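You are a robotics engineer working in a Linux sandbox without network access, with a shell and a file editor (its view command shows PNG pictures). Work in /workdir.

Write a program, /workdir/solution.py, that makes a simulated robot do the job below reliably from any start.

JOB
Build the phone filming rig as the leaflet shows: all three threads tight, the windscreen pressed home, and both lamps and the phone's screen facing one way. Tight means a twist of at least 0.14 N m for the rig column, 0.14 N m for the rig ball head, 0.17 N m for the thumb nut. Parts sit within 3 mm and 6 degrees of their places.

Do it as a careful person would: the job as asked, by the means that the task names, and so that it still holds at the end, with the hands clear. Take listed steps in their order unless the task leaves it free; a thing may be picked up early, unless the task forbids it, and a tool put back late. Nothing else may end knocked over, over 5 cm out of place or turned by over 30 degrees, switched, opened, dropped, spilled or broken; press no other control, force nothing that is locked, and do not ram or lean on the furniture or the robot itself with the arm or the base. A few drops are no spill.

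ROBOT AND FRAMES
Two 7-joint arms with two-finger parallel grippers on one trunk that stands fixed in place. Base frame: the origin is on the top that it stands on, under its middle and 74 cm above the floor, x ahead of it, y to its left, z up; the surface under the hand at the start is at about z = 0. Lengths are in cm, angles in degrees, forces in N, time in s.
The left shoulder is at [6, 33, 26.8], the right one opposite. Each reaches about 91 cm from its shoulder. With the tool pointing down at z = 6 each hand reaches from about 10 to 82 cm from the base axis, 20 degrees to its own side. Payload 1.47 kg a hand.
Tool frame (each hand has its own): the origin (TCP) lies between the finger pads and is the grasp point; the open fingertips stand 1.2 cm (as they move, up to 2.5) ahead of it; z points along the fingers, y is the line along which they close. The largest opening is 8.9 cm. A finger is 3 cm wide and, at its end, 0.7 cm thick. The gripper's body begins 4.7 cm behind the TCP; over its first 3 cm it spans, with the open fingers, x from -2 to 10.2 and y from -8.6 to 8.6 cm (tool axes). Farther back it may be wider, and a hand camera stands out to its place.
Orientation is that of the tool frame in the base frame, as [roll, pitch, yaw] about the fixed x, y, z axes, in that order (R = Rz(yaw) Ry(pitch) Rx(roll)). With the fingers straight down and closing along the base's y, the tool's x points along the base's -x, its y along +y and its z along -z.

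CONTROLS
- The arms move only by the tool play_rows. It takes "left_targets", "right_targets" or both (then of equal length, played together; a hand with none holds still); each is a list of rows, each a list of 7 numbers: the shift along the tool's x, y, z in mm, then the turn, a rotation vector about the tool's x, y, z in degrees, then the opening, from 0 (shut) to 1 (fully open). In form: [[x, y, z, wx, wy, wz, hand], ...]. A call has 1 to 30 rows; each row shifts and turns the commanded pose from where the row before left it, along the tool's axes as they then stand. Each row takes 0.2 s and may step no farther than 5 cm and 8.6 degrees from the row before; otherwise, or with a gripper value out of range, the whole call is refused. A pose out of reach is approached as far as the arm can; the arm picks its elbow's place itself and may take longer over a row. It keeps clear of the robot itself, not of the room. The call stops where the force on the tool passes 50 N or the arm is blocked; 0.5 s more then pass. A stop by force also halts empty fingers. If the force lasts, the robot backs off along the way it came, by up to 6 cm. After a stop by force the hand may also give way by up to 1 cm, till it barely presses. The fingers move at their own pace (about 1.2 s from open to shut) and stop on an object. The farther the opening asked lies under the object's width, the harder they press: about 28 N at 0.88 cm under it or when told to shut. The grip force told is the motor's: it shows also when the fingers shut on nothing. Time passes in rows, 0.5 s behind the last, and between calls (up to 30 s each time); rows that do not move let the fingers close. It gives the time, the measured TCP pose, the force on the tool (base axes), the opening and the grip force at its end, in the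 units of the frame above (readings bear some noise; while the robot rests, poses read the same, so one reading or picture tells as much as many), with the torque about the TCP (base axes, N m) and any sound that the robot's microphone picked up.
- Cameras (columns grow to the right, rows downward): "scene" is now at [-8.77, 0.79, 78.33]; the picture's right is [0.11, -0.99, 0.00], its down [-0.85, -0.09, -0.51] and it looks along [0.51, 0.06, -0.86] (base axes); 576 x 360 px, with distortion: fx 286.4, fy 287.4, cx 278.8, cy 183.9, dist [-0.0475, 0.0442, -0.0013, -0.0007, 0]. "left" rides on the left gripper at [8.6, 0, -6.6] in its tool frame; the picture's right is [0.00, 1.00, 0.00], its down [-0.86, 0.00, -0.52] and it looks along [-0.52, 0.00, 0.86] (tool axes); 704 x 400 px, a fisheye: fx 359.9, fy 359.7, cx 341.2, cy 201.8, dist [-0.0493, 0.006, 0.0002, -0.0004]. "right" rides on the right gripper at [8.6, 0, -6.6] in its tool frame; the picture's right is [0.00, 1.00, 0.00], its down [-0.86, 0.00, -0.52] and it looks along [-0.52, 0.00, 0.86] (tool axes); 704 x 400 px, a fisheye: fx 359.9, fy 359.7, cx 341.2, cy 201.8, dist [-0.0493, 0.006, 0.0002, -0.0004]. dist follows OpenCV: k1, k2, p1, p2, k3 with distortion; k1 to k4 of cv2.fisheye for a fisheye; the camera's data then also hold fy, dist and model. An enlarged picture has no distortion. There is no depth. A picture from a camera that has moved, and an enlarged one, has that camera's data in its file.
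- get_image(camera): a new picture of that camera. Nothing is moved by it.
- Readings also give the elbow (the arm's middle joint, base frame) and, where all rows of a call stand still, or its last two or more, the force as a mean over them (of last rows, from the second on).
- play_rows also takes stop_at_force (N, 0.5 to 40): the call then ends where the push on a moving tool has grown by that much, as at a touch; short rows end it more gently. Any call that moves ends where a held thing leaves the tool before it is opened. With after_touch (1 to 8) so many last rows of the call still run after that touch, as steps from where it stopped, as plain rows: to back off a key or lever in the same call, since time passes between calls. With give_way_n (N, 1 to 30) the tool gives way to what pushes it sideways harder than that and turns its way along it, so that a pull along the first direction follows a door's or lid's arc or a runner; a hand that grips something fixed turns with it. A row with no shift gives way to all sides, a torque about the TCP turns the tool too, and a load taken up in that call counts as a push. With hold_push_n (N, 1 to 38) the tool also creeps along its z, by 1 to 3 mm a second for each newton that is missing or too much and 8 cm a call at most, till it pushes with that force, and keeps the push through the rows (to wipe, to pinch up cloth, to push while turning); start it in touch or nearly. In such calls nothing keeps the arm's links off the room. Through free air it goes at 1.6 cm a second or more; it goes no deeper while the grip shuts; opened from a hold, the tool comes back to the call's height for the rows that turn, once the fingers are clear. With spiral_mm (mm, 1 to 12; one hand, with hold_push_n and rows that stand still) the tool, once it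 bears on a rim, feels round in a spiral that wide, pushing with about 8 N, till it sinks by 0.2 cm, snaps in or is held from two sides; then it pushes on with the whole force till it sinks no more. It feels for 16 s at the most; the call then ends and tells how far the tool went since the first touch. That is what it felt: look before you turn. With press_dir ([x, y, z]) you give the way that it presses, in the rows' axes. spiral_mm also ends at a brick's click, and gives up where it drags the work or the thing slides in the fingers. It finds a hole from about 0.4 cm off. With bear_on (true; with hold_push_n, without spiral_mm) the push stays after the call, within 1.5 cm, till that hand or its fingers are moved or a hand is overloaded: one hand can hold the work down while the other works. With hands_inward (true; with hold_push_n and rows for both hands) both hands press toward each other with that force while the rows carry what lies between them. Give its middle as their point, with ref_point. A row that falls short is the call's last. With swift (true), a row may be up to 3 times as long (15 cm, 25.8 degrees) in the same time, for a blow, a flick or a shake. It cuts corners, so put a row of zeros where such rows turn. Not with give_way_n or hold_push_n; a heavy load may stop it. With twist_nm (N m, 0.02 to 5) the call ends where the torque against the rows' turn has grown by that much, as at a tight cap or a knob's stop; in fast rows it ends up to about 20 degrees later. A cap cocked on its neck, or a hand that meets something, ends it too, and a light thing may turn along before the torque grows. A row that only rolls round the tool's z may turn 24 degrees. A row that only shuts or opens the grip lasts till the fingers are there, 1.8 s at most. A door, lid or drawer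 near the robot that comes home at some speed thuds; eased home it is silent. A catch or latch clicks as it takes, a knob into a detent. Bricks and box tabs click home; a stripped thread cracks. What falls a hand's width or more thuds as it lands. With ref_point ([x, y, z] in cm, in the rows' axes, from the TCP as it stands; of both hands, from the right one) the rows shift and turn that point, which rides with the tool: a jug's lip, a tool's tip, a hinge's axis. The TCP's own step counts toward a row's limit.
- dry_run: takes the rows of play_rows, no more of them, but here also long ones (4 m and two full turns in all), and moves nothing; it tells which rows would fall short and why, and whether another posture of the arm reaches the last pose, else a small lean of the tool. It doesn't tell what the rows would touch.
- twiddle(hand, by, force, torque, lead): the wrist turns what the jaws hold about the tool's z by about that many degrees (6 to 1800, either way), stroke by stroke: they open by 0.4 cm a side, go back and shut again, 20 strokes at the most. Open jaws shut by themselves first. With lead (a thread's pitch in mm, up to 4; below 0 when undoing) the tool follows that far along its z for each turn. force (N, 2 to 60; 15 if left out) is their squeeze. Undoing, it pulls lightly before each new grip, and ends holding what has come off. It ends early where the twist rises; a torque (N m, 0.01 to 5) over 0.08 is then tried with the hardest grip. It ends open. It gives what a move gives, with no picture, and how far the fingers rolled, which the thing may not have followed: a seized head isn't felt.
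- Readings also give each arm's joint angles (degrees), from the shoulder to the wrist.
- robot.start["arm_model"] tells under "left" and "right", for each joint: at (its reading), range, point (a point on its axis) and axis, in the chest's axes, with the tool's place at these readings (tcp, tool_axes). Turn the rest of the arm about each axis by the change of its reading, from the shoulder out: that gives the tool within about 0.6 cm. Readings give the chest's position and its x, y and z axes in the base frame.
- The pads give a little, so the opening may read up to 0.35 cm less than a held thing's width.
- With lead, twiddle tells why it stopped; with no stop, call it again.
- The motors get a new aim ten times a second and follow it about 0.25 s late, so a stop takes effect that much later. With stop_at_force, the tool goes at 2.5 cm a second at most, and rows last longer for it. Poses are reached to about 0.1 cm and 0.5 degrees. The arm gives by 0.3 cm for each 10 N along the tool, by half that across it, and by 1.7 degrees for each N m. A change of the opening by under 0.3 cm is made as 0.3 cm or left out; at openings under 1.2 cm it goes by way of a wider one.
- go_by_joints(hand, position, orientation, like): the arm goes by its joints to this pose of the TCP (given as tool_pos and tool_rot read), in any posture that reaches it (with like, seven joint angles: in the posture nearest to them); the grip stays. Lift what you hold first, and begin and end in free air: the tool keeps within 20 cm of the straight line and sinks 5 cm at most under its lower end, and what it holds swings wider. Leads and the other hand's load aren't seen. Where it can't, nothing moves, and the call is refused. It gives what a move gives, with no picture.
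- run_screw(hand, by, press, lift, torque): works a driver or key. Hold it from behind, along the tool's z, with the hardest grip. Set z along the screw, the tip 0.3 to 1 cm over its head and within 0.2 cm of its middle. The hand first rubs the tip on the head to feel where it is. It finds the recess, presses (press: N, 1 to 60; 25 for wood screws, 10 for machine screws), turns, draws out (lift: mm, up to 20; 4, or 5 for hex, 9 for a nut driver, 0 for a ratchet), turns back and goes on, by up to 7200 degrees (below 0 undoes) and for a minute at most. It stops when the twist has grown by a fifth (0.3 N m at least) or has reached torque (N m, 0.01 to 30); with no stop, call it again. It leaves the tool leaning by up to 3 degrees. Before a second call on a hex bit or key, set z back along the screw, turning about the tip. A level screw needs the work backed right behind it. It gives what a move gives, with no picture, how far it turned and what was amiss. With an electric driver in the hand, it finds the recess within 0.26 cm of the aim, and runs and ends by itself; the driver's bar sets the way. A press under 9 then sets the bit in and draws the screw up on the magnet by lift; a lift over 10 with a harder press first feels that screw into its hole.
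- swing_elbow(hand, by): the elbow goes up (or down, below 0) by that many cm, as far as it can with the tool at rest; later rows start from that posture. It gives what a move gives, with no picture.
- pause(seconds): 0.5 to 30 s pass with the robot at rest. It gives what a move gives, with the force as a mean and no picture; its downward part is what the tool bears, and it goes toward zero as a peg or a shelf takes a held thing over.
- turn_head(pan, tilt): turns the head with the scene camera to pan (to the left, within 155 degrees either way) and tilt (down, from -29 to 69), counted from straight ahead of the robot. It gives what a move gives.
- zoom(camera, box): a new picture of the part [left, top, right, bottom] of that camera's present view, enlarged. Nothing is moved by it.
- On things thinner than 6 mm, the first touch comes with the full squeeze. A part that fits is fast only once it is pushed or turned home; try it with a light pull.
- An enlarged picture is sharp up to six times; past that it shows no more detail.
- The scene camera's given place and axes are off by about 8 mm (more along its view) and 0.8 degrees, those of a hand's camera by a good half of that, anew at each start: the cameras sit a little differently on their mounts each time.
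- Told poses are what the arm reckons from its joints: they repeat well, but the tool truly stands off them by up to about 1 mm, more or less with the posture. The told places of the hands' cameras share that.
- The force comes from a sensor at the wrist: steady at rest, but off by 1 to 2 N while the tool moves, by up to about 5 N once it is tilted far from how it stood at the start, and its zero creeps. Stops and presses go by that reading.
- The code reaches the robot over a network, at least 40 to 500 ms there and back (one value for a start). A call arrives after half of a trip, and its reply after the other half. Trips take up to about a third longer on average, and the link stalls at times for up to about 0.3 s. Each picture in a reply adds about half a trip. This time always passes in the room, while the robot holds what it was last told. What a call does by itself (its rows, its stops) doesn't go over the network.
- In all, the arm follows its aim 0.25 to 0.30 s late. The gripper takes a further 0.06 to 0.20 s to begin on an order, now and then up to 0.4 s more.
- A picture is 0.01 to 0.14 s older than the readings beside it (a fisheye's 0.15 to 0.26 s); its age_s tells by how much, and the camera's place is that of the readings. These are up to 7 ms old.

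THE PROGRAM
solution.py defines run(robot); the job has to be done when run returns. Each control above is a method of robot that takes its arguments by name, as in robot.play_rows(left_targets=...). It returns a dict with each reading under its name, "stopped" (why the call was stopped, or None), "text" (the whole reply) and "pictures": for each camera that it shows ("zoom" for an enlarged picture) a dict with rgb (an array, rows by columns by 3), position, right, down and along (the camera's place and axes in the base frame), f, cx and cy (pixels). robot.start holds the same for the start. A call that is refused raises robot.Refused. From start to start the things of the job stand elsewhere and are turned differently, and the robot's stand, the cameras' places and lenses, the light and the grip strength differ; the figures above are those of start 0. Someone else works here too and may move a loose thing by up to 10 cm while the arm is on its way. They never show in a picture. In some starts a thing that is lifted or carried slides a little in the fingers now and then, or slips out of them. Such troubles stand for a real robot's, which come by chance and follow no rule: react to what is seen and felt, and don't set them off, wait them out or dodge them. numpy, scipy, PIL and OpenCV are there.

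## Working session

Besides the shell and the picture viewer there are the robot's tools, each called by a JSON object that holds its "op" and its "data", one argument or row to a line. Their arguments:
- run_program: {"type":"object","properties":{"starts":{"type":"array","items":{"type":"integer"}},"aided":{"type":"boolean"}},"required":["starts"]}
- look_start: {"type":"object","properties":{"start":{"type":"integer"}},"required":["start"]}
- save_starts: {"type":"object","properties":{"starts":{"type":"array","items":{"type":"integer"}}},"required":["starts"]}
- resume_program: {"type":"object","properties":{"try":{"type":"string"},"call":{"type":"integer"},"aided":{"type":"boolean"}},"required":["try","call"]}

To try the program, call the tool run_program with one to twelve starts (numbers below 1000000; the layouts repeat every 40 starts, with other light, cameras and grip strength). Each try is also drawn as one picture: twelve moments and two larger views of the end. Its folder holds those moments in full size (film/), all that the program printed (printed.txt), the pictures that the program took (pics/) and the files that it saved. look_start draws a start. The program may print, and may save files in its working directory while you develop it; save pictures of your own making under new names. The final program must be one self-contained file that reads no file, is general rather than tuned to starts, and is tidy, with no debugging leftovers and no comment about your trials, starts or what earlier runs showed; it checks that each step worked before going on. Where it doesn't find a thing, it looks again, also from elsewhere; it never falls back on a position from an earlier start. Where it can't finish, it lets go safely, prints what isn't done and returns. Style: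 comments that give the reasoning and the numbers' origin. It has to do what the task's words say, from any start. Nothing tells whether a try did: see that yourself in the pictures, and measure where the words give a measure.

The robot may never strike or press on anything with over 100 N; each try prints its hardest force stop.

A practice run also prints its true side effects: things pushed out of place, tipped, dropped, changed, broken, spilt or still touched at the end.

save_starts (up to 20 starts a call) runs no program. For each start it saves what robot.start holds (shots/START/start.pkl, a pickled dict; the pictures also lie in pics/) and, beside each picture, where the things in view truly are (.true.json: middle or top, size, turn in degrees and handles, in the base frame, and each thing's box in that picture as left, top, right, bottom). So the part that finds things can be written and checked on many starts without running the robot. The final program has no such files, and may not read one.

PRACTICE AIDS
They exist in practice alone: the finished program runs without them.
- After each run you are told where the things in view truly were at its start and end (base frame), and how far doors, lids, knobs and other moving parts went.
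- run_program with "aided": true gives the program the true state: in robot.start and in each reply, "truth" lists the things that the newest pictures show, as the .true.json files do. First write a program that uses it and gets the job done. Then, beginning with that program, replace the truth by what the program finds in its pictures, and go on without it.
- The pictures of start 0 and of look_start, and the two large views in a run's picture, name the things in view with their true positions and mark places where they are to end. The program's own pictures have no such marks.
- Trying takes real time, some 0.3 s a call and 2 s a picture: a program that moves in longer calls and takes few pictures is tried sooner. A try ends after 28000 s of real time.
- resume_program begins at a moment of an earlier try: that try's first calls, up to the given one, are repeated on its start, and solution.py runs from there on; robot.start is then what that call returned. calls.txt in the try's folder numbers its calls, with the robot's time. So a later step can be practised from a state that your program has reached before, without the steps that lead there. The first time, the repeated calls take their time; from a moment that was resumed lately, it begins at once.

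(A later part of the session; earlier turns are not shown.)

```bash
cd /workdir && cat src/15_parts.py src/48_survey.py
```

```text
# ---------------------------------------------------------------- the parts
#
# All sizes were measured on close pictures of the parts.  A part's z axis points up on the finished
# rig and starts at its underside; the lamps, the cradle and the phone face -y.

def both_sides(corners):
    return ("black", corners), ("black", corners * [-1, 1, 1])


def stud(low, high, radius):
    return "steel", lathe((low, radius), (high - 0.1, radius), (high, radius - 0.1), sides=16)


FOOT = ("black", box(1.3, 1.3, (0, 1.7), 0.05))  # its square socket takes a peg
PEGS = (-14.5, -6.4, 6.4, 14.5)
BALL_HEAD = (("black", lathe((0, 1.66), (0.08, 1.75), (3.1, 1.75), (3.63, 1.33))),
             ("steel", lathe((3.5, 1.18), (3.9, 1.18), (4.3, 1.04), (4.62, 0.77), (4.83, 0.42), sides=24)),
             ("steel", lathe((4.83, 0.42), (5.35, 0.42), sides=16)),
             ("black", lathe((5.35, 1.9), (5.45, 1.98), (6.05, 1.98), (6.15, 1.9))), stud(6.15, 7.9, 0.28))
SHAPES = {
    "base": Shape(("black", lathe((0, 6.9), (0.1, 7.0), (1.27, 7.0), (1.6, 6.65), sides=96)),
                  ("black", lathe((1.6, 1.5), (2.0, 1.5))), stud(2.0, 2.7, 0.39)),
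    "column": Shape(("black", lathe((0, 1.2), (0.05, 1.24), (0.9, 1.24))),
                    ("steel", lathe((0.9, 1.2), (6.0, 1.2))), stud(6.0, 6.7, 0.39)),
    # The ball head's side knob may point anywhere, so it is kept clear of but not matched.
    "ball head": Shape(*BALL_HEAD, unseen=lathe((1.4, 2.95), (2.8, 2.95))),
    "bar": Shape(("steel", box(16.2, 1.4, (0, 1.2), 0.05)),
                 *[("brass", np.concatenate([box(0.5, 0.5, (1.2, 2.22)), box(0.35, 0.35, (1.2, 2.4))]) + [x, 0, 0])
                   for x in PEGS]),
    # The nut's eight lobes stand about 0.6 mm in and out of this mean radius.
    "nut": Shape(("brass", lathe((0, 0.68), (0.06, 0.75), (0.75, 0.75))),
                 ("blue", lathe((0.75, 0.7), (0.88, 1.17), (1.97, 1.17), (2.1, 0.85))), accuracy=0.06),
    "lamp": Shape(FOOT, ("black", box(2.9, (-1.0, 1.2), (1.7, 6.7), 0.12)),
                  *both_sides(box((2.6, 2.9), (-1.6, -1.0), (2.0, 6.7), 0.04)),
                  *both_sides(box((2.2, 2.6), (-1.6, -1.4), (2.0, 6.6))),
                  ("black", box(2.9, (-1.6, -1.0), (1.7, 2.0), 0.04)),
                  ("panel", box(2.4, (-1.02, -0.98), (2.3, 6.25)))),
    "cradle": Shape(FOOT, ("black", box(4.05, (-0.68, 0.9), (1.7, 2.2), 0.08)),
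                    ("black", box(4.05, (0.48, 0.9), (2.2, 7.0), 0.1)),
                    *both_sides(box((3.66, 4.05), (-0.68, 0.48), (2.2, 6.2), 0.04)),
                    *both_sides(box((3.15, 3.66), (-0.68, -0.48), (2.2, 6.05)))),
    "microphone": Shape(FOOT, ("black", lathe((1.7, 0.95), (5.2, 0.95))),
                        ("steel", lathe((5.2, 0.95), (7.3, 0.95), (7.6, 0.72)))),
    "windscreen": Shape(("red", lathe((0, 1.7), (3.15, 1.7), (3.83, 1.58), (4.39, 1.18), (4.7, 0.47)))),
    "phone": Shape(("teal", np.concatenate([
        apply(shift(x, 0, z) @ turn("x", 90), lathe((-0.43, 0.7), (-0.31, 0.8), (0.31, 0.8), (0.43, 0.7), sides=16))
        for x in (-2.8, 2.8) for z in (0.8, 14.0)])),
        ("screen", box(3.2, (-0.44, -0.42), (0.4, 14.4))), ("screen", box((0.85, 3.05), (0.42, 0.44), (11.8, 14.2)))),
    **{colour + " filter": Shape((colour, np.concatenate([box(2.55, 0.15, (0.12, 4.7)), box(2.43, 0.07, (0, 4.7))])),
                                 (colour, box(1.1, 0.15, (4.7, 6.4)))) for colour in ("white", "orange")},
}

# Where the wooden rack holds its things.
RACK = {"white filter": shift(0, -4.5, 1.6), "orange filter": shift(0, -0.5, 1.6), "phone": shift(0, 4.0, 0.6)}
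EMPTY_RACK = Shape(("wood", box(4.8, 6.0, (0, 2.6))))
# The leaflet is a card that leans on a prop, and a partition stands behind it.
LEAFLET = Shape(("paper", np.array([[x, y, z] for x in (-21, 21) for y, z in ((-9.65, 0), (9.65, 0), (3.7, 26.5))])),
                accuracy=0.3)
PARTITION = Shape(("paper", box(80, (0, 0.2), (0, 36))))


# ---------------------------------------------------------------- surveying the table

# Where the left camera looks down from; the right one mirrors it.  At this height the gripper
# passes over the leaflet and the partition, and the views overlap on all of the table.
STATIONS = ((14, 68, 52), (34, 44, 52), (36, 10, 52), (20, 12, 52))
MORE_STATIONS = ((24, 56, 50), (46, 28, 50), (44, -8, 50), (26, -6, 50), (14, 14, 50))
# The big things come first, so that a small one is not taken for a piece of them.
BY_SIZE = ("bar", "phone", "lamp 1", "lamp 2", "cradle", "ball head", "microphone", "column", "windscreen",
           "orange filter", "white filter", "nut")
# What a part may fall onto: the table, the rack, the base or a filter's slot, and the phone's slot.
LEVELS = (0, 2.6, 1.6, 0.6)


def tour(job, stations):
    """Wide pictures from both hands, each as (hand, view, the robot's balls)."""
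    shots = []
    for hand, side in zip(job.hands, (1, -1)):
        hand.set_width(FULL_WIDTH)
        for x, y, z in stations:
            shot = hand.look_down([(x, side * y, z)])
            if shot:
                shots.append((hand, *shot))
    return shots


def sightings_of(shots):
    """Shots as sightings, by the cameras' mounts as they are known by now."""
    for hand, view, _ in shots:
        view.T = view.told @ hand.mount
        if hand.table_colour is None:
            hand.table_colour = table_colour([v for h, v, _ in shots if h is hand])
    return [Sighting(view, hand.table_colour, balls) for hand, view, balls in shots]


def map_table(job, sightings):
    """The grid points within the outline of the bare table, but for those under the robot."""
    bare = cv2.morphologyEx((Chart(sightings, []).layer(0)[1] > 0.8).astype(np.uint8), cv2.MORPH_OPEN, np.ones((3, 3)))
    _, labels, stats, _ = cv2.connectedComponentsWithStats(bare)
    largest = labels == 1 + stats[1:, cv2.CC_STAT_AREA].argmax()
    table = cv2.fillConvexPoly(np.zeros_like(bare), cv2.convexHull(cv2.findNonZero(largest.astype(np.uint8))), 1) > 0
    for foot in [np.zeros(3)] + [hand.arm.shoulder for hand in job.hands]:
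        table &= np.linalg.norm(GRID - foot[:2], axis=2) > 8
    return table


def partition_behind(leaflet, table):
    """The partition stands along that edge of the table which the leaflet has its back to."""
    points = np.concatenate([GRID[table], apply(leaflet.T, leaflet.shape.all_corners)[:, :2]])
    middle, back = points.mean(0), heading(leaflet.T[:3, 1])
    distance, yaw = min((((points - middle) @ turn("z", a)[:2, 0]).max(), a) for a in back + np.arange(-20, 21))
    return Body(PARTITION, shift(*middle) @ turn("z", yaw - 90) @ shift(y=distance))


def find_furniture(job, sightings):
    """Finds the leaflet, the partition, the base and the rack with its things; whether all were there."""
    job.table, job.fixed = map_table(job, sightings), []
    full_rack = joined([Body(EMPTY_RACK, np.eye(4))] + [Body(SHAPES[name], T) for name, T in RACK.items()]).shape
    found = []
    for shape, spins in ((LEAFLET, 1), (SHAPES["base"], 360), (full_rack, 1)):
        chart = Chart(sightings, found[:], ~job.table)
        if job.calibrated:
            score, T = chart.find(shape, [np.eye(4)], spins)
        else:  # the views may be a cm apart as yet, so that only the colours count
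            score, T = chart.guesses(shape, np.eye(4), 360 / spins, 1)[0]
            score -= 0.5
        note("furniture", score, T[:2, 3] if T is not None else None)
        if score < 0.35:
            return False
        found.append(Body(shape, on_table(T)))
    leaflet, base, rack = found
    if leaflet.T[:2, 1] @ (leaflet.T - base.T)[:2, 3] < 0:  # it faces the work
        leaflet.T = leaflet.T @ turn("z", 180)
    if job.calibrated:
        leaflet.T = Chart(sightings, [base, rack]).climb(LEAFLET, leaflet.T)
    job.fixed = [leaflet, Body(EMPTY_RACK, rack.T), partition_behind(leaflet, job.table)]
    for name, T in {"base": base.T, **{name: rack.T @ T for name, T in RACK.items()}}.items():
        job.parts[name].T, job.parts[name].lost = T, False
    return True


def search(job, sightings, least, fallen=False):
    """Looks for the lost parts in these sightings; whether none is left."""
    off_table = cv2.dilate(job.table.astype(np.uint8), np.ones((17, 17))) == 0  # shadows can eat into its outline
    for part in (job.parts[name] for name in BY_SIZE):
        if part.lost:
            far = 0.008 * np.linalg.norm(GRID - part.middle()[:2], axis=2) if fallen else 0  # it seldom rolls far
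            chart = Chart(sightings, job.bodies(), off_table + far, part.mistaken)
            poses = [shift(z=z) @ T for z in (LEVELS if fallen else [0]) for T in part.rests]
            score, T = chart.find(part.shape, poses, 360 if part.kind in ROUND else len(part.spins))
            note("search", part.name, score, T[:3, 3] if T is not None else None, lean(T) if T is not None else None)
            part.askew = fallen and (score < 0.75 or apply(T, part.shape.all_corners)[:, 2].min() > 0.35)
            if fallen and score < 0.85:
                loose, askew = chart.find_askew(part.shape, poses)
                note("askew", loose, apply(askew, part.shape.middle), askew[2, :3])
                if loose > score + 0.08:  # with more freedom any fit gets a little better
                    score, T, part.askew = loose, askew, True
            if score <= least:
                continue
            if part.kind == "phone" and T[2, 1] < 0.5:
                # Its screen looks the same from both ends.  It topples over its lower edge, or else keeps its heading.
                T = min(T, Body(part.shape, T).flipped("y"),
                        key=lambda A: np.linalg.norm((A - part.T)[:3, 3]) - 10 * A[:3, 2] @ part.T[:3, 2])
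            part.T, part.lost, part.on = T, False, None
    return not any(part.lost for part in job.parts.values())


def survey(job):
    """Finds all things, and calibrates both cameras on the way."""
    job.floor = 36  # the partition's height, until it is known where things stand
    for hand in job.hands:
        hand.go(shift(z=max(job.floor + 8 - hand.T[2, 3], 1)) @ hand.T, 3.5)
    shots = tour(job, STATIONS)
    if not find_furniture(job, sightings_of(shots)):
        shots += tour(job, MORE_STATIONS)
        if not find_furniture(job, sightings_of(shots)):
            raise Trouble("the leaflet, the base or the rack can't be found")
    job.floor = 6  # the fingertips then pass over the parts, which are not known yet
    base = job.parts["base"]
    for hand in job.hands:
        hand.claim_room()
        calibrate(hand, base, [b for b in job.bodies() if b is not base])
    job.calibrated, sightings = True, sightings_of(shots)
    if not (find_furniture(job, sightings) and search(job, sightings, 0.6)):
        sightings = sightings_of(shots + tour(job, MORE_STATIONS))
        if not find_furniture(job, sightings):
            raise Trouble("the leaflet, the base or the rack can't be found")
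        search(job, sightings, 0.45)
    job.floor = 0


def review(job, sightings):
    """Checks that the rig and the parts are where they were; gives the parts that are not."""
    present = [part for part in job.parts.values() if not part.lost]
    missed = [part for part in present if any(T is part.T for T in part.mistaken)]  # by a close look
    rig = [part for part in present if part.fitted]
    whole = joined(rig)
    chart = Chart(sightings, [b for b in job.bodies() if b not in rig], ~job.table)
    score, T = chart.confirm(whole.shape, whole.T)
    note("review rig", score)
    if score is not None and score < 0.5:
        score, T = max((score, T), chart.find(whole.shape, [np.eye(4)], 1 if job.parts["bar"].fitted else 360),
                       key=lambda found: found[0])
    if score is not None and score > 0.4:
        move_along(rig, on_table(T) @ inv(whole.T))
    gone = [part for part in missed if not part.fitted]
    for part in present:
        # Of the rig, only what sits on a peg can come off.  The rack's things are too thin to be sure of from above.
        if part.on is job.parts["bar"] if part.fitted else part not in missed and part.name not in RACK:
            score, T = Chart(sightings, [b for b in job.bodies() if b is not part]).confirm(part.shape, part.T)
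            note("review", part.name, score)
            if score is not None and score < 0.35 and (part in missed or not part.fitted):
                gone.append(part)
    return gone


def look_again(job, point):
    """Looks round a point for what has been moved or dropped, and then, if need be, all over the table."""
    hand = min(job.hands, key=lambda h: abs(np.linalg.norm((point - h.arm.shoulder)[:2]) - 42))
    hand.set_width(FULL_WIDTH)
    way = pose(point * [1, 1, 0]) @ turn("z", heading(point - hand.arm.shoulder))
    near = [hand.look_down([apply(way, (x * share, y * share, z)) for share in (1, 0.4) for z in (42, 52)])
            for x, y in ((-8, 14), (-8, -14), (8, 0))]
    shots, doubtful = [(hand, *shot) for shot in near if shot], set()
    for stations, least in (((), 0.6), (STATIONS, 0.55), (MORE_STATIONS, 0.4)):
        shots += tour(job, stations) if stations else []
        if shots:
            sightings = sightings_of(shots)
            for part in review(job, sightings):
                part.lost = True
                doubtful.add(part)
            if search(job, sightings, least, fallen=True):
                return
    for part in doubtful:  # it is nowhere else, so a close look will tell
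        part.lost = False
```

```bash
cd /workdir && sed -n 270,432p runs/048_start6017/calls.txt | tr '\n' ';' | cut -c1-6000; echo; sed -n 590,700p runs/048_start6017/calls.txt | tr '\n' ';'; echo; ls runs/048_start6017/pics | grep png | tr '\n' ' '
```

```text
270 486.5 s pause;271 486.6 s zoom;272 489.0 s play_rows;273 493.6 s go_by_joints;274 494.7 s pause;275 494.8 s zoom;276 495.1 s dry_run;277 497.5 s play_rows;278 500.9 s play_rows;279 502.0 s pause;280 503.4 s play_rows;281 505.5 s play_rows;282 506.6 s pause;283 506.7 s zoom;284 510.2 s go_by_joints;285 512.6 s go_by_joints;286 514.6 s play_rows;287 516.7 s go_by_joints;288 519.4 s go_by_joints;289 520.5 s pause;290 520.6 s zoom;291 524.6 s go_by_joints;292 525.7 s pause;293 525.8 s zoom;294 526.8 s play_rows;295 526.9 s dry_run;296 529.4 s play_rows;297 531.0 s play_rows;298 532.1 s pause;299 532.2 s zoom;300 534.2 s play_rows;301 536.3 s pause;302 538.5 s play_rows;303 539.5 s go_by_joints;304 540.6 s pause;305 540.7 s zoom;306 541.0 s dry_run;307 543.1 s play_rows;308 544.2 s pause;309 545.9 s play_rows;310 548.2 s play_rows;311 549.3 s pause;312 549.4 s zoom;313 551.8 s play_rows;314 553.9 s go_by_joints;315 555.8 s go_by_joints;316 557.8 s go_by_joints;317 558.9 s pause;318 559.0 s zoom;319 561.1 s go_by_joints;320 562.2 s pause;321 562.3 s zoom;322 564.1 s go_by_joints;323 565.4 s pause;324 565.5 s zoom;325 568.6 s play_rows;326 571.8 s go_by_joints;327 572.9 s pause;328 573.0 s zoom;329 576.2 s go_by_joints;330 577.3 s pause;331 577.4 s zoom;332 578.5 s play_rows;333 578.6 s dry_run;334 581.1 s play_rows;335 582.5 s play_rows;336 583.7 s pause;337 583.8 s zoom;338 586.2 s play_rows;339 587.8 s go_by_joints;340 589.9 s pause;341 591.4 s play_rows;342 594.1 s go_by_joints;343 596.7 s go_by_joints;344 598.9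 s go_by_joints;345 601.0 s go_by_joints;346 602.1 s pause;347 602.2 s zoom;348 604.0 s go_by_joints;349 605.2 s pause;350 605.3 s zoom;351 606.9 s go_by_joints;352 608.0 s pause;353 608.2 s zoom;354 611.2 s play_rows;355 614.2 s go_by_joints;356 615.4 s pause;357 615.5 s zoom;358 618.7 s go_by_joints;359 619.8 s pause;360 619.9 s zoom;361 621.0 s play_rows;362 621.1 s dry_run;363 623.5 s play_rows;364 625.3 s play_rows;365 626.5 s pause;366 626.6 s zoom;367 629.0 s play_rows;368 630.2 s go_by_joints;369 632.6 s go_by_joints;370 633.8 s pause;371 633.9 s zoom;372 636.1 s go_by_joints;373 637.3 s pause;374 637.5 s zoom;375 639.6 s go_by_joints;376 640.9 s go_by_joints;377 642.1 s pause;378 642.2 s zoom;379 644.8 s play_rows;380 646.2 s play_rows;381 647.3 s pause;382 650.6 s play_rows;383 651.7 s pause;384 654.8 s play_rows;385 657.8 s play_rows;386 660.9 s play_rows;387 663.9 s play_rows;388 665.0 s pause;389 665.9 s play_rows;390 667.0 s pause;391 668.1 s play_rows;392 669.2 s pause;393 670.5 s play_rows;394 671.6 s pause;395 672.8 s play_rows;396 673.9 s pause;397 675.0 s play_rows;398 676.1 s pause;399 677.1 s play_rows;400 678.2 s pause;401 678.4 s zoom;402 682.4 s play_rows;403 683.6 s play_rows;404 684.8 s pause;405 686.8 s play_rows;406 687.9 s pause;407 691.0 s play_rows;408 694.1 s play_rows;409 697.2 s play_rows;410 700.2 s play_rows;411 701.4 s pause;412 702.2 s play_rows;413 703.3 s pause;414 704.2 s play_rows;415 705.4 s pause;416 706.2 s play_rows;417 707.5 s pause;418 708.5 s play_rows;419 709.7 s pause;420 710.9 s play_rows;421 712.6 s play_rows;422 713.6 s play_rows;423 716.9 s play_rows;424 719.9 s twiddle;425 721.6 s play_rows;426 722.6 s play_rows;427 723.7 s pause;428 724.9 s pause;429 726.5 s play_rows;430 727.4 s play_rows;431 728.5 s pause;432 729.4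 s play_rows;

590 914.3 s play_rows;591 915.5 s pause;592 915.6 s zoom;593 918.0 s play_rows;594 919.7 s go_by_joints;595 922.9 s go_by_joints;596 924.0 s pause;597 924.1 s zoom;598 924.4 s dry_run;599 926.8 s play_rows;600 930.2 s play_rows;601 931.3 s pause;602 932.6 s play_rows;603 934.6 s play_rows;604 935.7 s pause;605 935.9 s zoom;606 937.6 s play_rows;607 940.0 s go_by_joints;608 942.2 s go_by_joints;609 944.6 s go_by_joints;610 945.7 s go_by_joints;611 946.8 s pause;612 947.0 s zoom;613 950.2 s go_by_joints;614 951.4 s pause;615 951.5 s zoom;616 952.5 s play_rows;617 952.6 s dry_run;618 955.2 s play_rows;619 957.5 s play_rows;620 958.6 s pause;621 958.7 s zoom;622 961.0 s play_rows;623 962.5 s go_by_joints;624 963.7 s pause;625 963.8 s zoom;626 965.9 s go_by_joints;627 967.1 s pause;628 967.2 s zoom;629 969.2 s go_by_joints;630 970.2 s go_by_joints;631 971.4 s pause;632 971.6 s zoom;633 974.2 s play_rows;634 975.7 s play_rows;635 976.8 s pause;636 980.4 s play_rows;637 981.6 s pause;638 984.7 s play_rows;639 987.9 s play_rows;640 990.9 s play_rows;641 994.0 s play_rows;642 995.1 s pause;643 995.9 s play_rows;644 997.0 s pause;645 997.9 s play_rows;646 999.0 s pause;647 1000.6 s play_rows;648 1001.8 s pause;649 1002.6 s play_rows;650 1003.6 s play_rows;651 1004.8 s pause;652 1005.9 s play_rows;653 1007.3 s play_rows;654 1008.2 s play_rows;655 1011.2 s play_rows;656 1085.6 s twiddle;657 1086.8 s play_rows;658 1088.0 s play_rows;659 1089.1 s pause;660 1090.2 s pause;661 1091.7 s play_rows;662 1092.5 s play_rows;663 1093.8 s pause;664 1095.1 s play_rows;665 1098.1 s play_rows;666 1099.2 s pause;667 1099.3 s zoom;668 1105.3 s go_by_joints;669 1107.0 s go_by_joints;670 1109.0 s play_rows;671 1112.0 s go_by_joints;672 1113.2 s pause;673 1113.3 s zoom;674 1116.5 s go_by_joints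;675 1117.7 s pause;676 1117.8 s zoom;677 1118.8 s play_rows;678 1119.0 s dry_run;679 1121.0 s play_rows;680 1123.0 s play_rows;681 1124.1 s pause;682 1124.5 s zoom;683 1126.8 s play_rows;684 1129.3 s go_by_joints;685 1131.6 s go_by_joints;686 1132.8 s pause;687 1132.9 s zoom;688 1133.2 s dry_run;689 1135.6 s play_rows;690 1138.7 s play_rows;691 1139.8 s pause;692 1141.2 s play_rows;693 1143.3 s play_rows;694 1144.5 s pause;695 1144.6 s zoom;696 1147.8 s go_by_joints;697 1150.5 s go_by_joints;698 1153.2 s go_by_joints;699 1155.5 s play_rows;700 1157.6 s go_by_joints;
000_left.png 000_right.png 000_scene.png 010_zoom.png 013_zoom.png 018_zoom.png 021_zoom.png 029_zoom.png 032_zoom.png 037_zoom.png 040_zoom.png 049_zoom.png 053_zoom.png 057_zoom.png 060_zoom.png 064_zoom.png 068_zoom.png 071_zoom.png 075_zoom.png 083_zoom.png 086_zoom.png 090_zoom.png 093_zoom.png 097_zoom.png 1005_zoom.png 1009_zoom.png 100_zoom.png 1012_zoom.png 1016_zoom.png 1032_zoom.png 1040_zoom.png 1043_zoom.png 1049_zoom.png 104_zoom.png 1054_zoom.png 1058_zoom.png 1061_zoom.png 1072_zoom.png 1077_zoom.png 107_zoom.png 1081_zoom.png 1087_zoom.png 1092_zoom.png 1096_zoom.png 1099_zoom.png 1115_zoom.png 1121_zoom.png 1125_zoom.png 112_zoom.png 1131_zoom.png 1137_zoom.png 1141_zoom.png 1145_zoom.png 1156_zoom.png 1161_zoom.png 1164_zoom.png 1171_zoom.png 1175_zoom.png 1178_zoom.png 117_zoom.png 1182_zoom.png 1200_zoom.png 1205_zoom.png 1208_zoom.png 1214_zoom.png 1220_zoom.png 1223_zoom.png 1226_zoom.png 1231_zoom.png 1235_zoom.png 123_zoom.png 1241_zoom.png 1246_zoom.png 1250_zoom.png 1253_zoom.png 1254_zoom.png 1266_zoom.png 1271_zoom.png 1274_zoom.png 1280_zoom.png 1284_zoom.png 1287_zoom.png 1290_zoom.png 1291_zoom.png 129_zoom.png 1306_zoom.png 1311_zoom.png 1314_zoom.png 1320_zoom.png 1325_zoom.png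 1329_zoom.png 1333_zoom.png 1334_zoom.png 1346_zoom.png 138_zoom.png 144_zoom.png 151_zoom.png 154_zoom.png 157_zoom.png 165_zoom.png 170_zoom.png 176_zoom.png 181_zoom.png 189_zoom.png 195_zoom.png 198_zoom.png 205_zoom.png 209_zoom.png 212_zoom.png 217_zoom.png 294_zoom.png 302_zoom.png 309_zoom.png 313_zoom.png 321_zoom.png 329_zoom.png 332_zoom.png 338_zoom.png 345_zoom.png 352_zoom.png 358_zoom.png 361_zoom.png 364_zoom.png 369_zoom.png 372_zoom.png 378_zoom.png 389_zoom.png 392_zoom.png 395_zoom.png 399_zoom.png 402_zoom.png 408_zoom.png 414_zoom.png 417_zoom.png 421_zoom.png 445_zoom.png 614_zoom.png 618_zoom.png 621_zoom.png 624_zoom.png 631_zoom.png 635_zoom.png 642_zoom.png 647_zoom.png 655_zoom.png 662_zoom.png 665_zoom.png 672_zoom.png 676_zoom.png 679_zoom.png 683_zoom.png 720_zoom.png 726_zoom.png 729_zoom.png 735_zoom.png 740_zoom.png 749_zoom.png 757_zoom.png 761_zoom.png 767_zoom.png 773_zoom.png 781_zoom.png 788_zoom.png 792_zoom.png 798_zoom.png 804_zoom.png 812_zoom.png 817_zoom.png 821_zoom.png 827_zoom.png 833_zoom.png 841_zoom.png 850_zoom.png 853_zoom.png 859_zoom.png 864_zoom.png 867_zoom.png 871_zoom.png 883_zoom.png 890_zoom.png 893_zoom.png 899_zoom.png 904_zoom.png 908_zoom.png 911_zoom.png 988_zoom.png 990_zoom.png 995_zoom.png 999_zoom.png 
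```

```bash
cd /workdir && cat dev/mont.py; cat dev/offl.py; cat dev/devlib.py | head -80
```

```text
import cv2,numpy as np,sys
def mont(files,cols,size=520,out='/workdir/dev/v.png',gamma=1.0,rot=False):
    ims=[]
    for f in files:
        a=cv2.imread(f) if isinstance(f,str) else f
        if rot: a=a[::-1,::-1]
        a=(255*(a/255.)**gamma).astype(np.uint8)
        s=size/a.shape[1]; a=cv2.resize(a,None,fx=s,fy=s,interpolation=cv2.INTER_AREA)
        a=a[:,:size]
        if a.shape[1]<size: a=np.pad(a,((0,0),(0,size-a.shape[1]),(0,0)))
        ims.append(a)
    H=max(a.shape[0] for a in ims); ims=[np.pad(a,((0,H-a.shape[0]),(0,0),(0,0))) for a in ims]
    while len(ims)%cols: ims.append(ims[0]*0)
    cv2.imwrite(out,np.vstack([np.hstack(ims[i:i+cols]) for i in range(0,len(ims),cols)]))
if __name__=='__main__':
    mont(sys.argv[4:],int(sys.argv[1]),int(sys.argv[2]),gamma=float(sys.argv[3]))
import sys,glob,os; sys.path.insert(0,'/workdir/dev')
for _f in sorted(glob.glob('/workdir/src/*.py'))+['/workdir/dev/devlib.py']: exec(compile(open(_f).read(),_f,'exec'))
DEV['save']=False
ALL=pickle.load(open('/workdir/dev/allT.pkl','rb'))
class FakeRobot:
    class Refused(Exception): pass
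    def __init__(s,n): s.start=pickle.load(open(f'/workdir/shots/{n}/start.pkl','rb'))
def load_ck(f): return restore(FakeRobot(0),base64.b64encode(zlib.compress(open(f,'rb').read())))
NAMES={'cross bar':'bar','video lamp':'lamp','white lamp filter':'white filter','orange lamp filter':'orange filter','phone cradle':'cradle','teal phone':'phone','rig microphone':'microphone','rig column':'column','rig ball head':'ball head','thumb nut':'nut','foam windscreen':'windscreen','weighted rig base':'base'}
def from_truth(job,truth):
    for t in truth:
        if t['name']=='leaflet':
            if t['centre'][0]<85: leaf=Body(LEAFLET,shift(*t['centre'][:2])@turn('z',t['yaw']))
            continue
        n=NAMES[t['name']]
        if n=='lamp': n='lamp 1' if job.parts['lamp 1'].lost else 'lamp 2'
        p=job.parts[n]; T=pose(t['centre'])@turn('z',t['yaw']+(90 if n=='windscreen' else 0))@turn('x',t['tilt'])@shift(*-p.shape.middle)
        if n=='ball head': T=T@shift(-.45,0,0)
        T[2,3]+=(-apply(T,p.shape.all_corners)[:,2].min()) if n not in RACK else 0
        p.T,p.lost=T,False
    job.fixed=[leaf,Body(EMPTY_RACK,job.parts['orange filter'].T@shift(0,.5,-1.6)),Body(PARTITION,leaf.T@shift(y=12))]
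    L=apply(inv(leaf.T),np.dstack([GRID,0*GRID[...,0]])); b=job.parts['base'].T[:2,3]
    job.table=(L[...,1]<11)&(GRID[...,0]>0)&(abs(GRID[...,1]-b[1])<45); job.calibrated=True
    for foot in [np.zeros(3)]+[h.arm.shoulder for h in job.hands]: job.table&=np.linalg.norm(GRID-foot[:2],axis=2)>8
def truth_job(n,robot=None):
    job=Job(robot or FakeRobot(n%40)); from_truth(job,ALL[n%40]); return job

import pickle,base64,zlib,time
np.set_printoptions(suppress=True,linewidth=250)
DEV=dict(n=0,t=0,limit=3000,save=True,quiet=False)
LOG=[]
def note(*a):
    o=[]
    for x in a:
        if isinstance(x,Fit): o.append('q%.2f n%d '%(x.quality,x.count)+(str(np.concatenate([x.moved[:3],np.degrees(x.moved[3:])]).round(2)) if hasattr(x,'moved') else ''))
        elif isinstance(x,np.ndarray): o.append(str(x.round(2)))
        elif isinstance(x,float): o.append('%.2f'%x)
        else: o.append(str(x))
    line='[%d %.0f] '%(DEV['n'],DEV['t'])+' '.join(' '.join(o).split())
    if DEV['save']: open('log.txt','a').write(line+'\n')
    elif not DEV['quiet']: print(line)
    LOG.append(line)
_print=print
def print(*a,**k):
    if DEV['save']: note('PRINT',*a)
    _print(*a,**k)
_call=Job.call
def dev_call(s,name,**kw):
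    Q0=[np.degrees(h.q).round(1).tolist() for h in s.hands]
    try: r=_call(s,name,**kw)
    except s.robot.Refused as e:
        note('REFUSED',name,e,*([kw['hand'],np.degrees(s.hands[kw['hand']=='right'].q),np.array(kw['like']),np.array(kw['position'])] if name=='go_by_joints' else []))
        if name=='go_by_joints' and DEV['save']: open('legs.txt','a').write(repr((0,kw['hand'],[np.degrees(h.q).round(1).tolist() for h in s.hands],kw['like']))+'\n')
        raise
    if name=='go_by_joints' and DEV['save']: open('legs.txt','a').write(repr((1,kw['hand'],Q0,kw['like'],r[kw['hand']+'_joint angles']))+'\n')
    DEV['n']+=1
    if DEV['n']>DEV['limit']: raise SystemExit('dev call limit')
    DEV['t']=r.get('t',DEV['t'])
    if r.get('stopped') and 'changed by as much' not in r['stopped']: note('stopped:',r['stopped'])
    for l in r['text'].splitlines():
        if l.startswith('heard'): note(l)
    if DEV['save'] and 'zoom' in r.get('pictures',{}):
        pic=r['pictures']['zoom']; h=s.hands[kw['camera']=='right']
        pickle.dump(dict(pic={k:v for k,v in pic.items() if k!='rgb'},jpg=cv2.imencode('.jpg',pic['rgb'][...,::-1],[1,96])[1],T=h.T,width=h.width,side=h.side,mount=h.mount,q=[g.q for g in s.hands],
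            parts={n:p.T for n,p in s.parts.items() if not p.lost},held=h.held and h.held.name),open('p%04d.pkl'%DEV['n'],'wb'))
    return r
Job.call=dev_call
def checkpoint(job,name):
    if not DEV['save']: return
    d=dict(n=DEV['n'],start={k:v for k,v in job.robot.start.items() if k in('arm_model','chest position','chest axes')},lens={h.side:{k:(v if k!='rgb' else v.shape) for k,v in h.lens.items()} for h in job.hands},
        readings={k:v for k,v in job.readings.items() if k not in('pictures','truth','text','arm_model')},
        parts={n:(p.T,p.on and p.on.name,p.lost) for n,p in job.parts.items()},fixed=[b.T for b in job.fixed],job={k:getattr(job,k) for k in('table','floor','calibrated','bar_yaw','done')},
        hands=[{k:getattr(h,k) for k in('T','bias','mount','opening','table_colour')} for h in job.hands])
    pickle.dump(d,open('ck_%s.pkl'%name.replace(' ',''),'wb')); note('checkpoint',name)
def restore(robot,blob):
    d=pickle.loads(zlib.decompress(base64.b64decode(blob)))
    class Rb:
        def __getattr__(s,k): return getattr(robot,k)
    rb=Rb(); rb.start={**d['readings'],**d['start'],'pictures':{s:{**l,'rgb':np.zeros(l['rgb'],np.uint8)} for s,l in d['lens'].items()}}
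    job=Job(rb); DEV['n']=d['n']; job.__dict__.update(d['job'])
    for n,(T,on,lost) in d['parts'].items(): p=job.parts[n]; p.T,p.on,p.lost=T,on and job.parts[on],lost
    job.fixed=[Body(s,T) for s,T in zip((LEAFLET,EMPTY_RACK,PARTITION),d['fixed'])]
    for h,s in zip(job.hands,d['hands']):
        h.__dict__.update(s)
        if h.table_colour[0]>20: h.table_colour=colour_measures(h.table_colour)
    return job
View.rgb=property(lambda s:s.smooth)
```

```bash
cd /workdir && P=runs/048_start6017/pics; python dev/mont.py 4 420 0.7 $P/402_zoom.png $P/408_zoom.png $P/414_zoom.png $P/421_zoom.png $P/445_zoom.png $P/614_zoom.png $P/618_zoom.png $P/621_zoom.png $P/624_zoom.png $P/631_zoom.png $P/635_zoom.png $P/642_zoom.png; sed -n 432,592p runs/048_start6017/calls.txt | tr '\n' ';' | cut -c1-5000
```

```text
432 729.4 s play_rows;433 730.5 s pause;434 731.4 s play_rows;435 732.5 s pause;436 733.4 s play_rows;437 734.5 s pause;438 735.4 s play_rows;439 736.5 s pause;440 737.4 s play_rows;441 738.5 s pause;442 739.3 s play_rows;443 740.4 s pause;444 741.3 s play_rows;445 742.4 s pause;446 743.2 s play_rows;447 744.4 s pause;448 745.2 s play_rows;449 746.3 s pause;450 747.2 s play_rows;451 748.3 s pause;452 749.2 s play_rows;453 750.3 s pause;454 751.1 s play_rows;455 752.3 s pause;456 753.2 s play_rows;457 754.3 s pause;458 755.2 s play_rows;459 756.3 s pause;460 757.2 s play_rows;461 758.3 s pause;462 759.1 s play_rows;463 760.3 s pause;464 761.1 s play_rows;465 762.3 s pause;466 763.1 s play_rows;467 764.3 s pause;468 765.1 s play_rows;469 766.3 s pause;470 767.9 s play_rows;471 769.0 s play_rows;472 770.1 s pause;473 771.3 s pause;474 773.1 s play_rows;475 774.0 s play_rows;476 775.1 s pause;477 776.0 s play_rows;478 777.1 s pause;479 777.9 s play_rows;480 779.1 s pause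;481 779.9 s play_rows;482 781.1 s pause;483 781.9 s play_rows;484 783.0 s pause;485 783.9 s play_rows;486 785.0 s pause;487 785.9 s play_rows;488 787.0 s pause;489 787.9 s play_rows;490 789.0 s pause;491 789.9 s play_rows;492 791.0 s pause;493 791.8 s play_rows;494 793.0 s pause;495 793.8 s play_rows;496 795.0 s pause;497 795.8 s play_rows;498 797.0 s pause;499 797.8 s play_rows;500 798.9 s pause;501 799.8 s play_rows;502 800.9 s pause;503 801.7 s play_rows;504 802.9 s pause;505 803.7 s play_rows;506 804.9 s pause;507 805.8 s play_rows;508 806.9 s pause;509 807.7 s play_rows;510 808.9 s pause;511 809.7 s play_rows;512 810.9 s pause;513 811.7 s play_rows;514 812.8 s pause;515 814.5 s play_rows;516 815.6 s play_rows;517 816.8 s pause;518 817.9 s pause;519 819.6 s play_rows;520 820.4 s play_rows;521 821.6 s pause;522 822.4 s play_rows;523 823.6 s pause;524 824.4 s play_rows;525 825.6 s pause;526 826.4 s play_rows;527 827.6 s pause;528 828.4 s play_rows;529 829.5 s pause;530 830.4 s play_rows;531 831.5 s pause;532 832.4 s play_rows;533 833.5 s pause;534 834.3 s play_rows;535 835.4 s pause;536 836.3 s play_rows;537 837.5 s pause;538 838.5 s play_rows;539 839.6 s pause;540 840.4 s play_rows;541 841.5 s pause;542 842.4 s play_rows;543 843.5 s pause;544 844.4 s play_rows;545 845.5 s pause;546 846.3 s play_rows;547 847.5 s pause;548 848.3 s play_rows;549 849.4 s pause;550 850.3 s play_rows;551 851.4 s pause;552 852.2 s play_rows;553 853.4 s pause;554 854.2 s play_rows;555 855.4 s pause;556 856.3 s play_rows;557 857.4 s pause;558 858.2 s play_rows;559 859.4 s pause;560 861.0 s play_rows;561 863.3 s play_rows;562 865.0 s play_rows;563 868.7 s go_by_joints;564 869.8 s pause;565 870.0 s zoom;566 871.5 s play_rows;567 874.7 s go_by_joints;568 875.9 s pause;569 876.0 s zoom;570 878.0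 s go_by_joints;571 879.1 s pause;572 879.3 s zoom;573 881.7 s go_by_joints;574 882.9 s pause;575 883.1 s zoom;576 893.1 s go_by_joints;577 894.8 s go_by_joints;578 896.7 s play_rows;579 899.3 s go_by_joints;580 901.8 s go_by_joints;581 902.9 s pause;582 903.0 s zoom;583 906.6 s go_by_joints;584 908.0 s go_by_joints;585 909.3 s pause;586 909.4 s zoom;587 910.4 s play_rows;588 910.5 s dry_run;589 912.6 s play_rows;590 914.3 s play_rows;591 915.5 s pause;592 915.6 s zoom;
```

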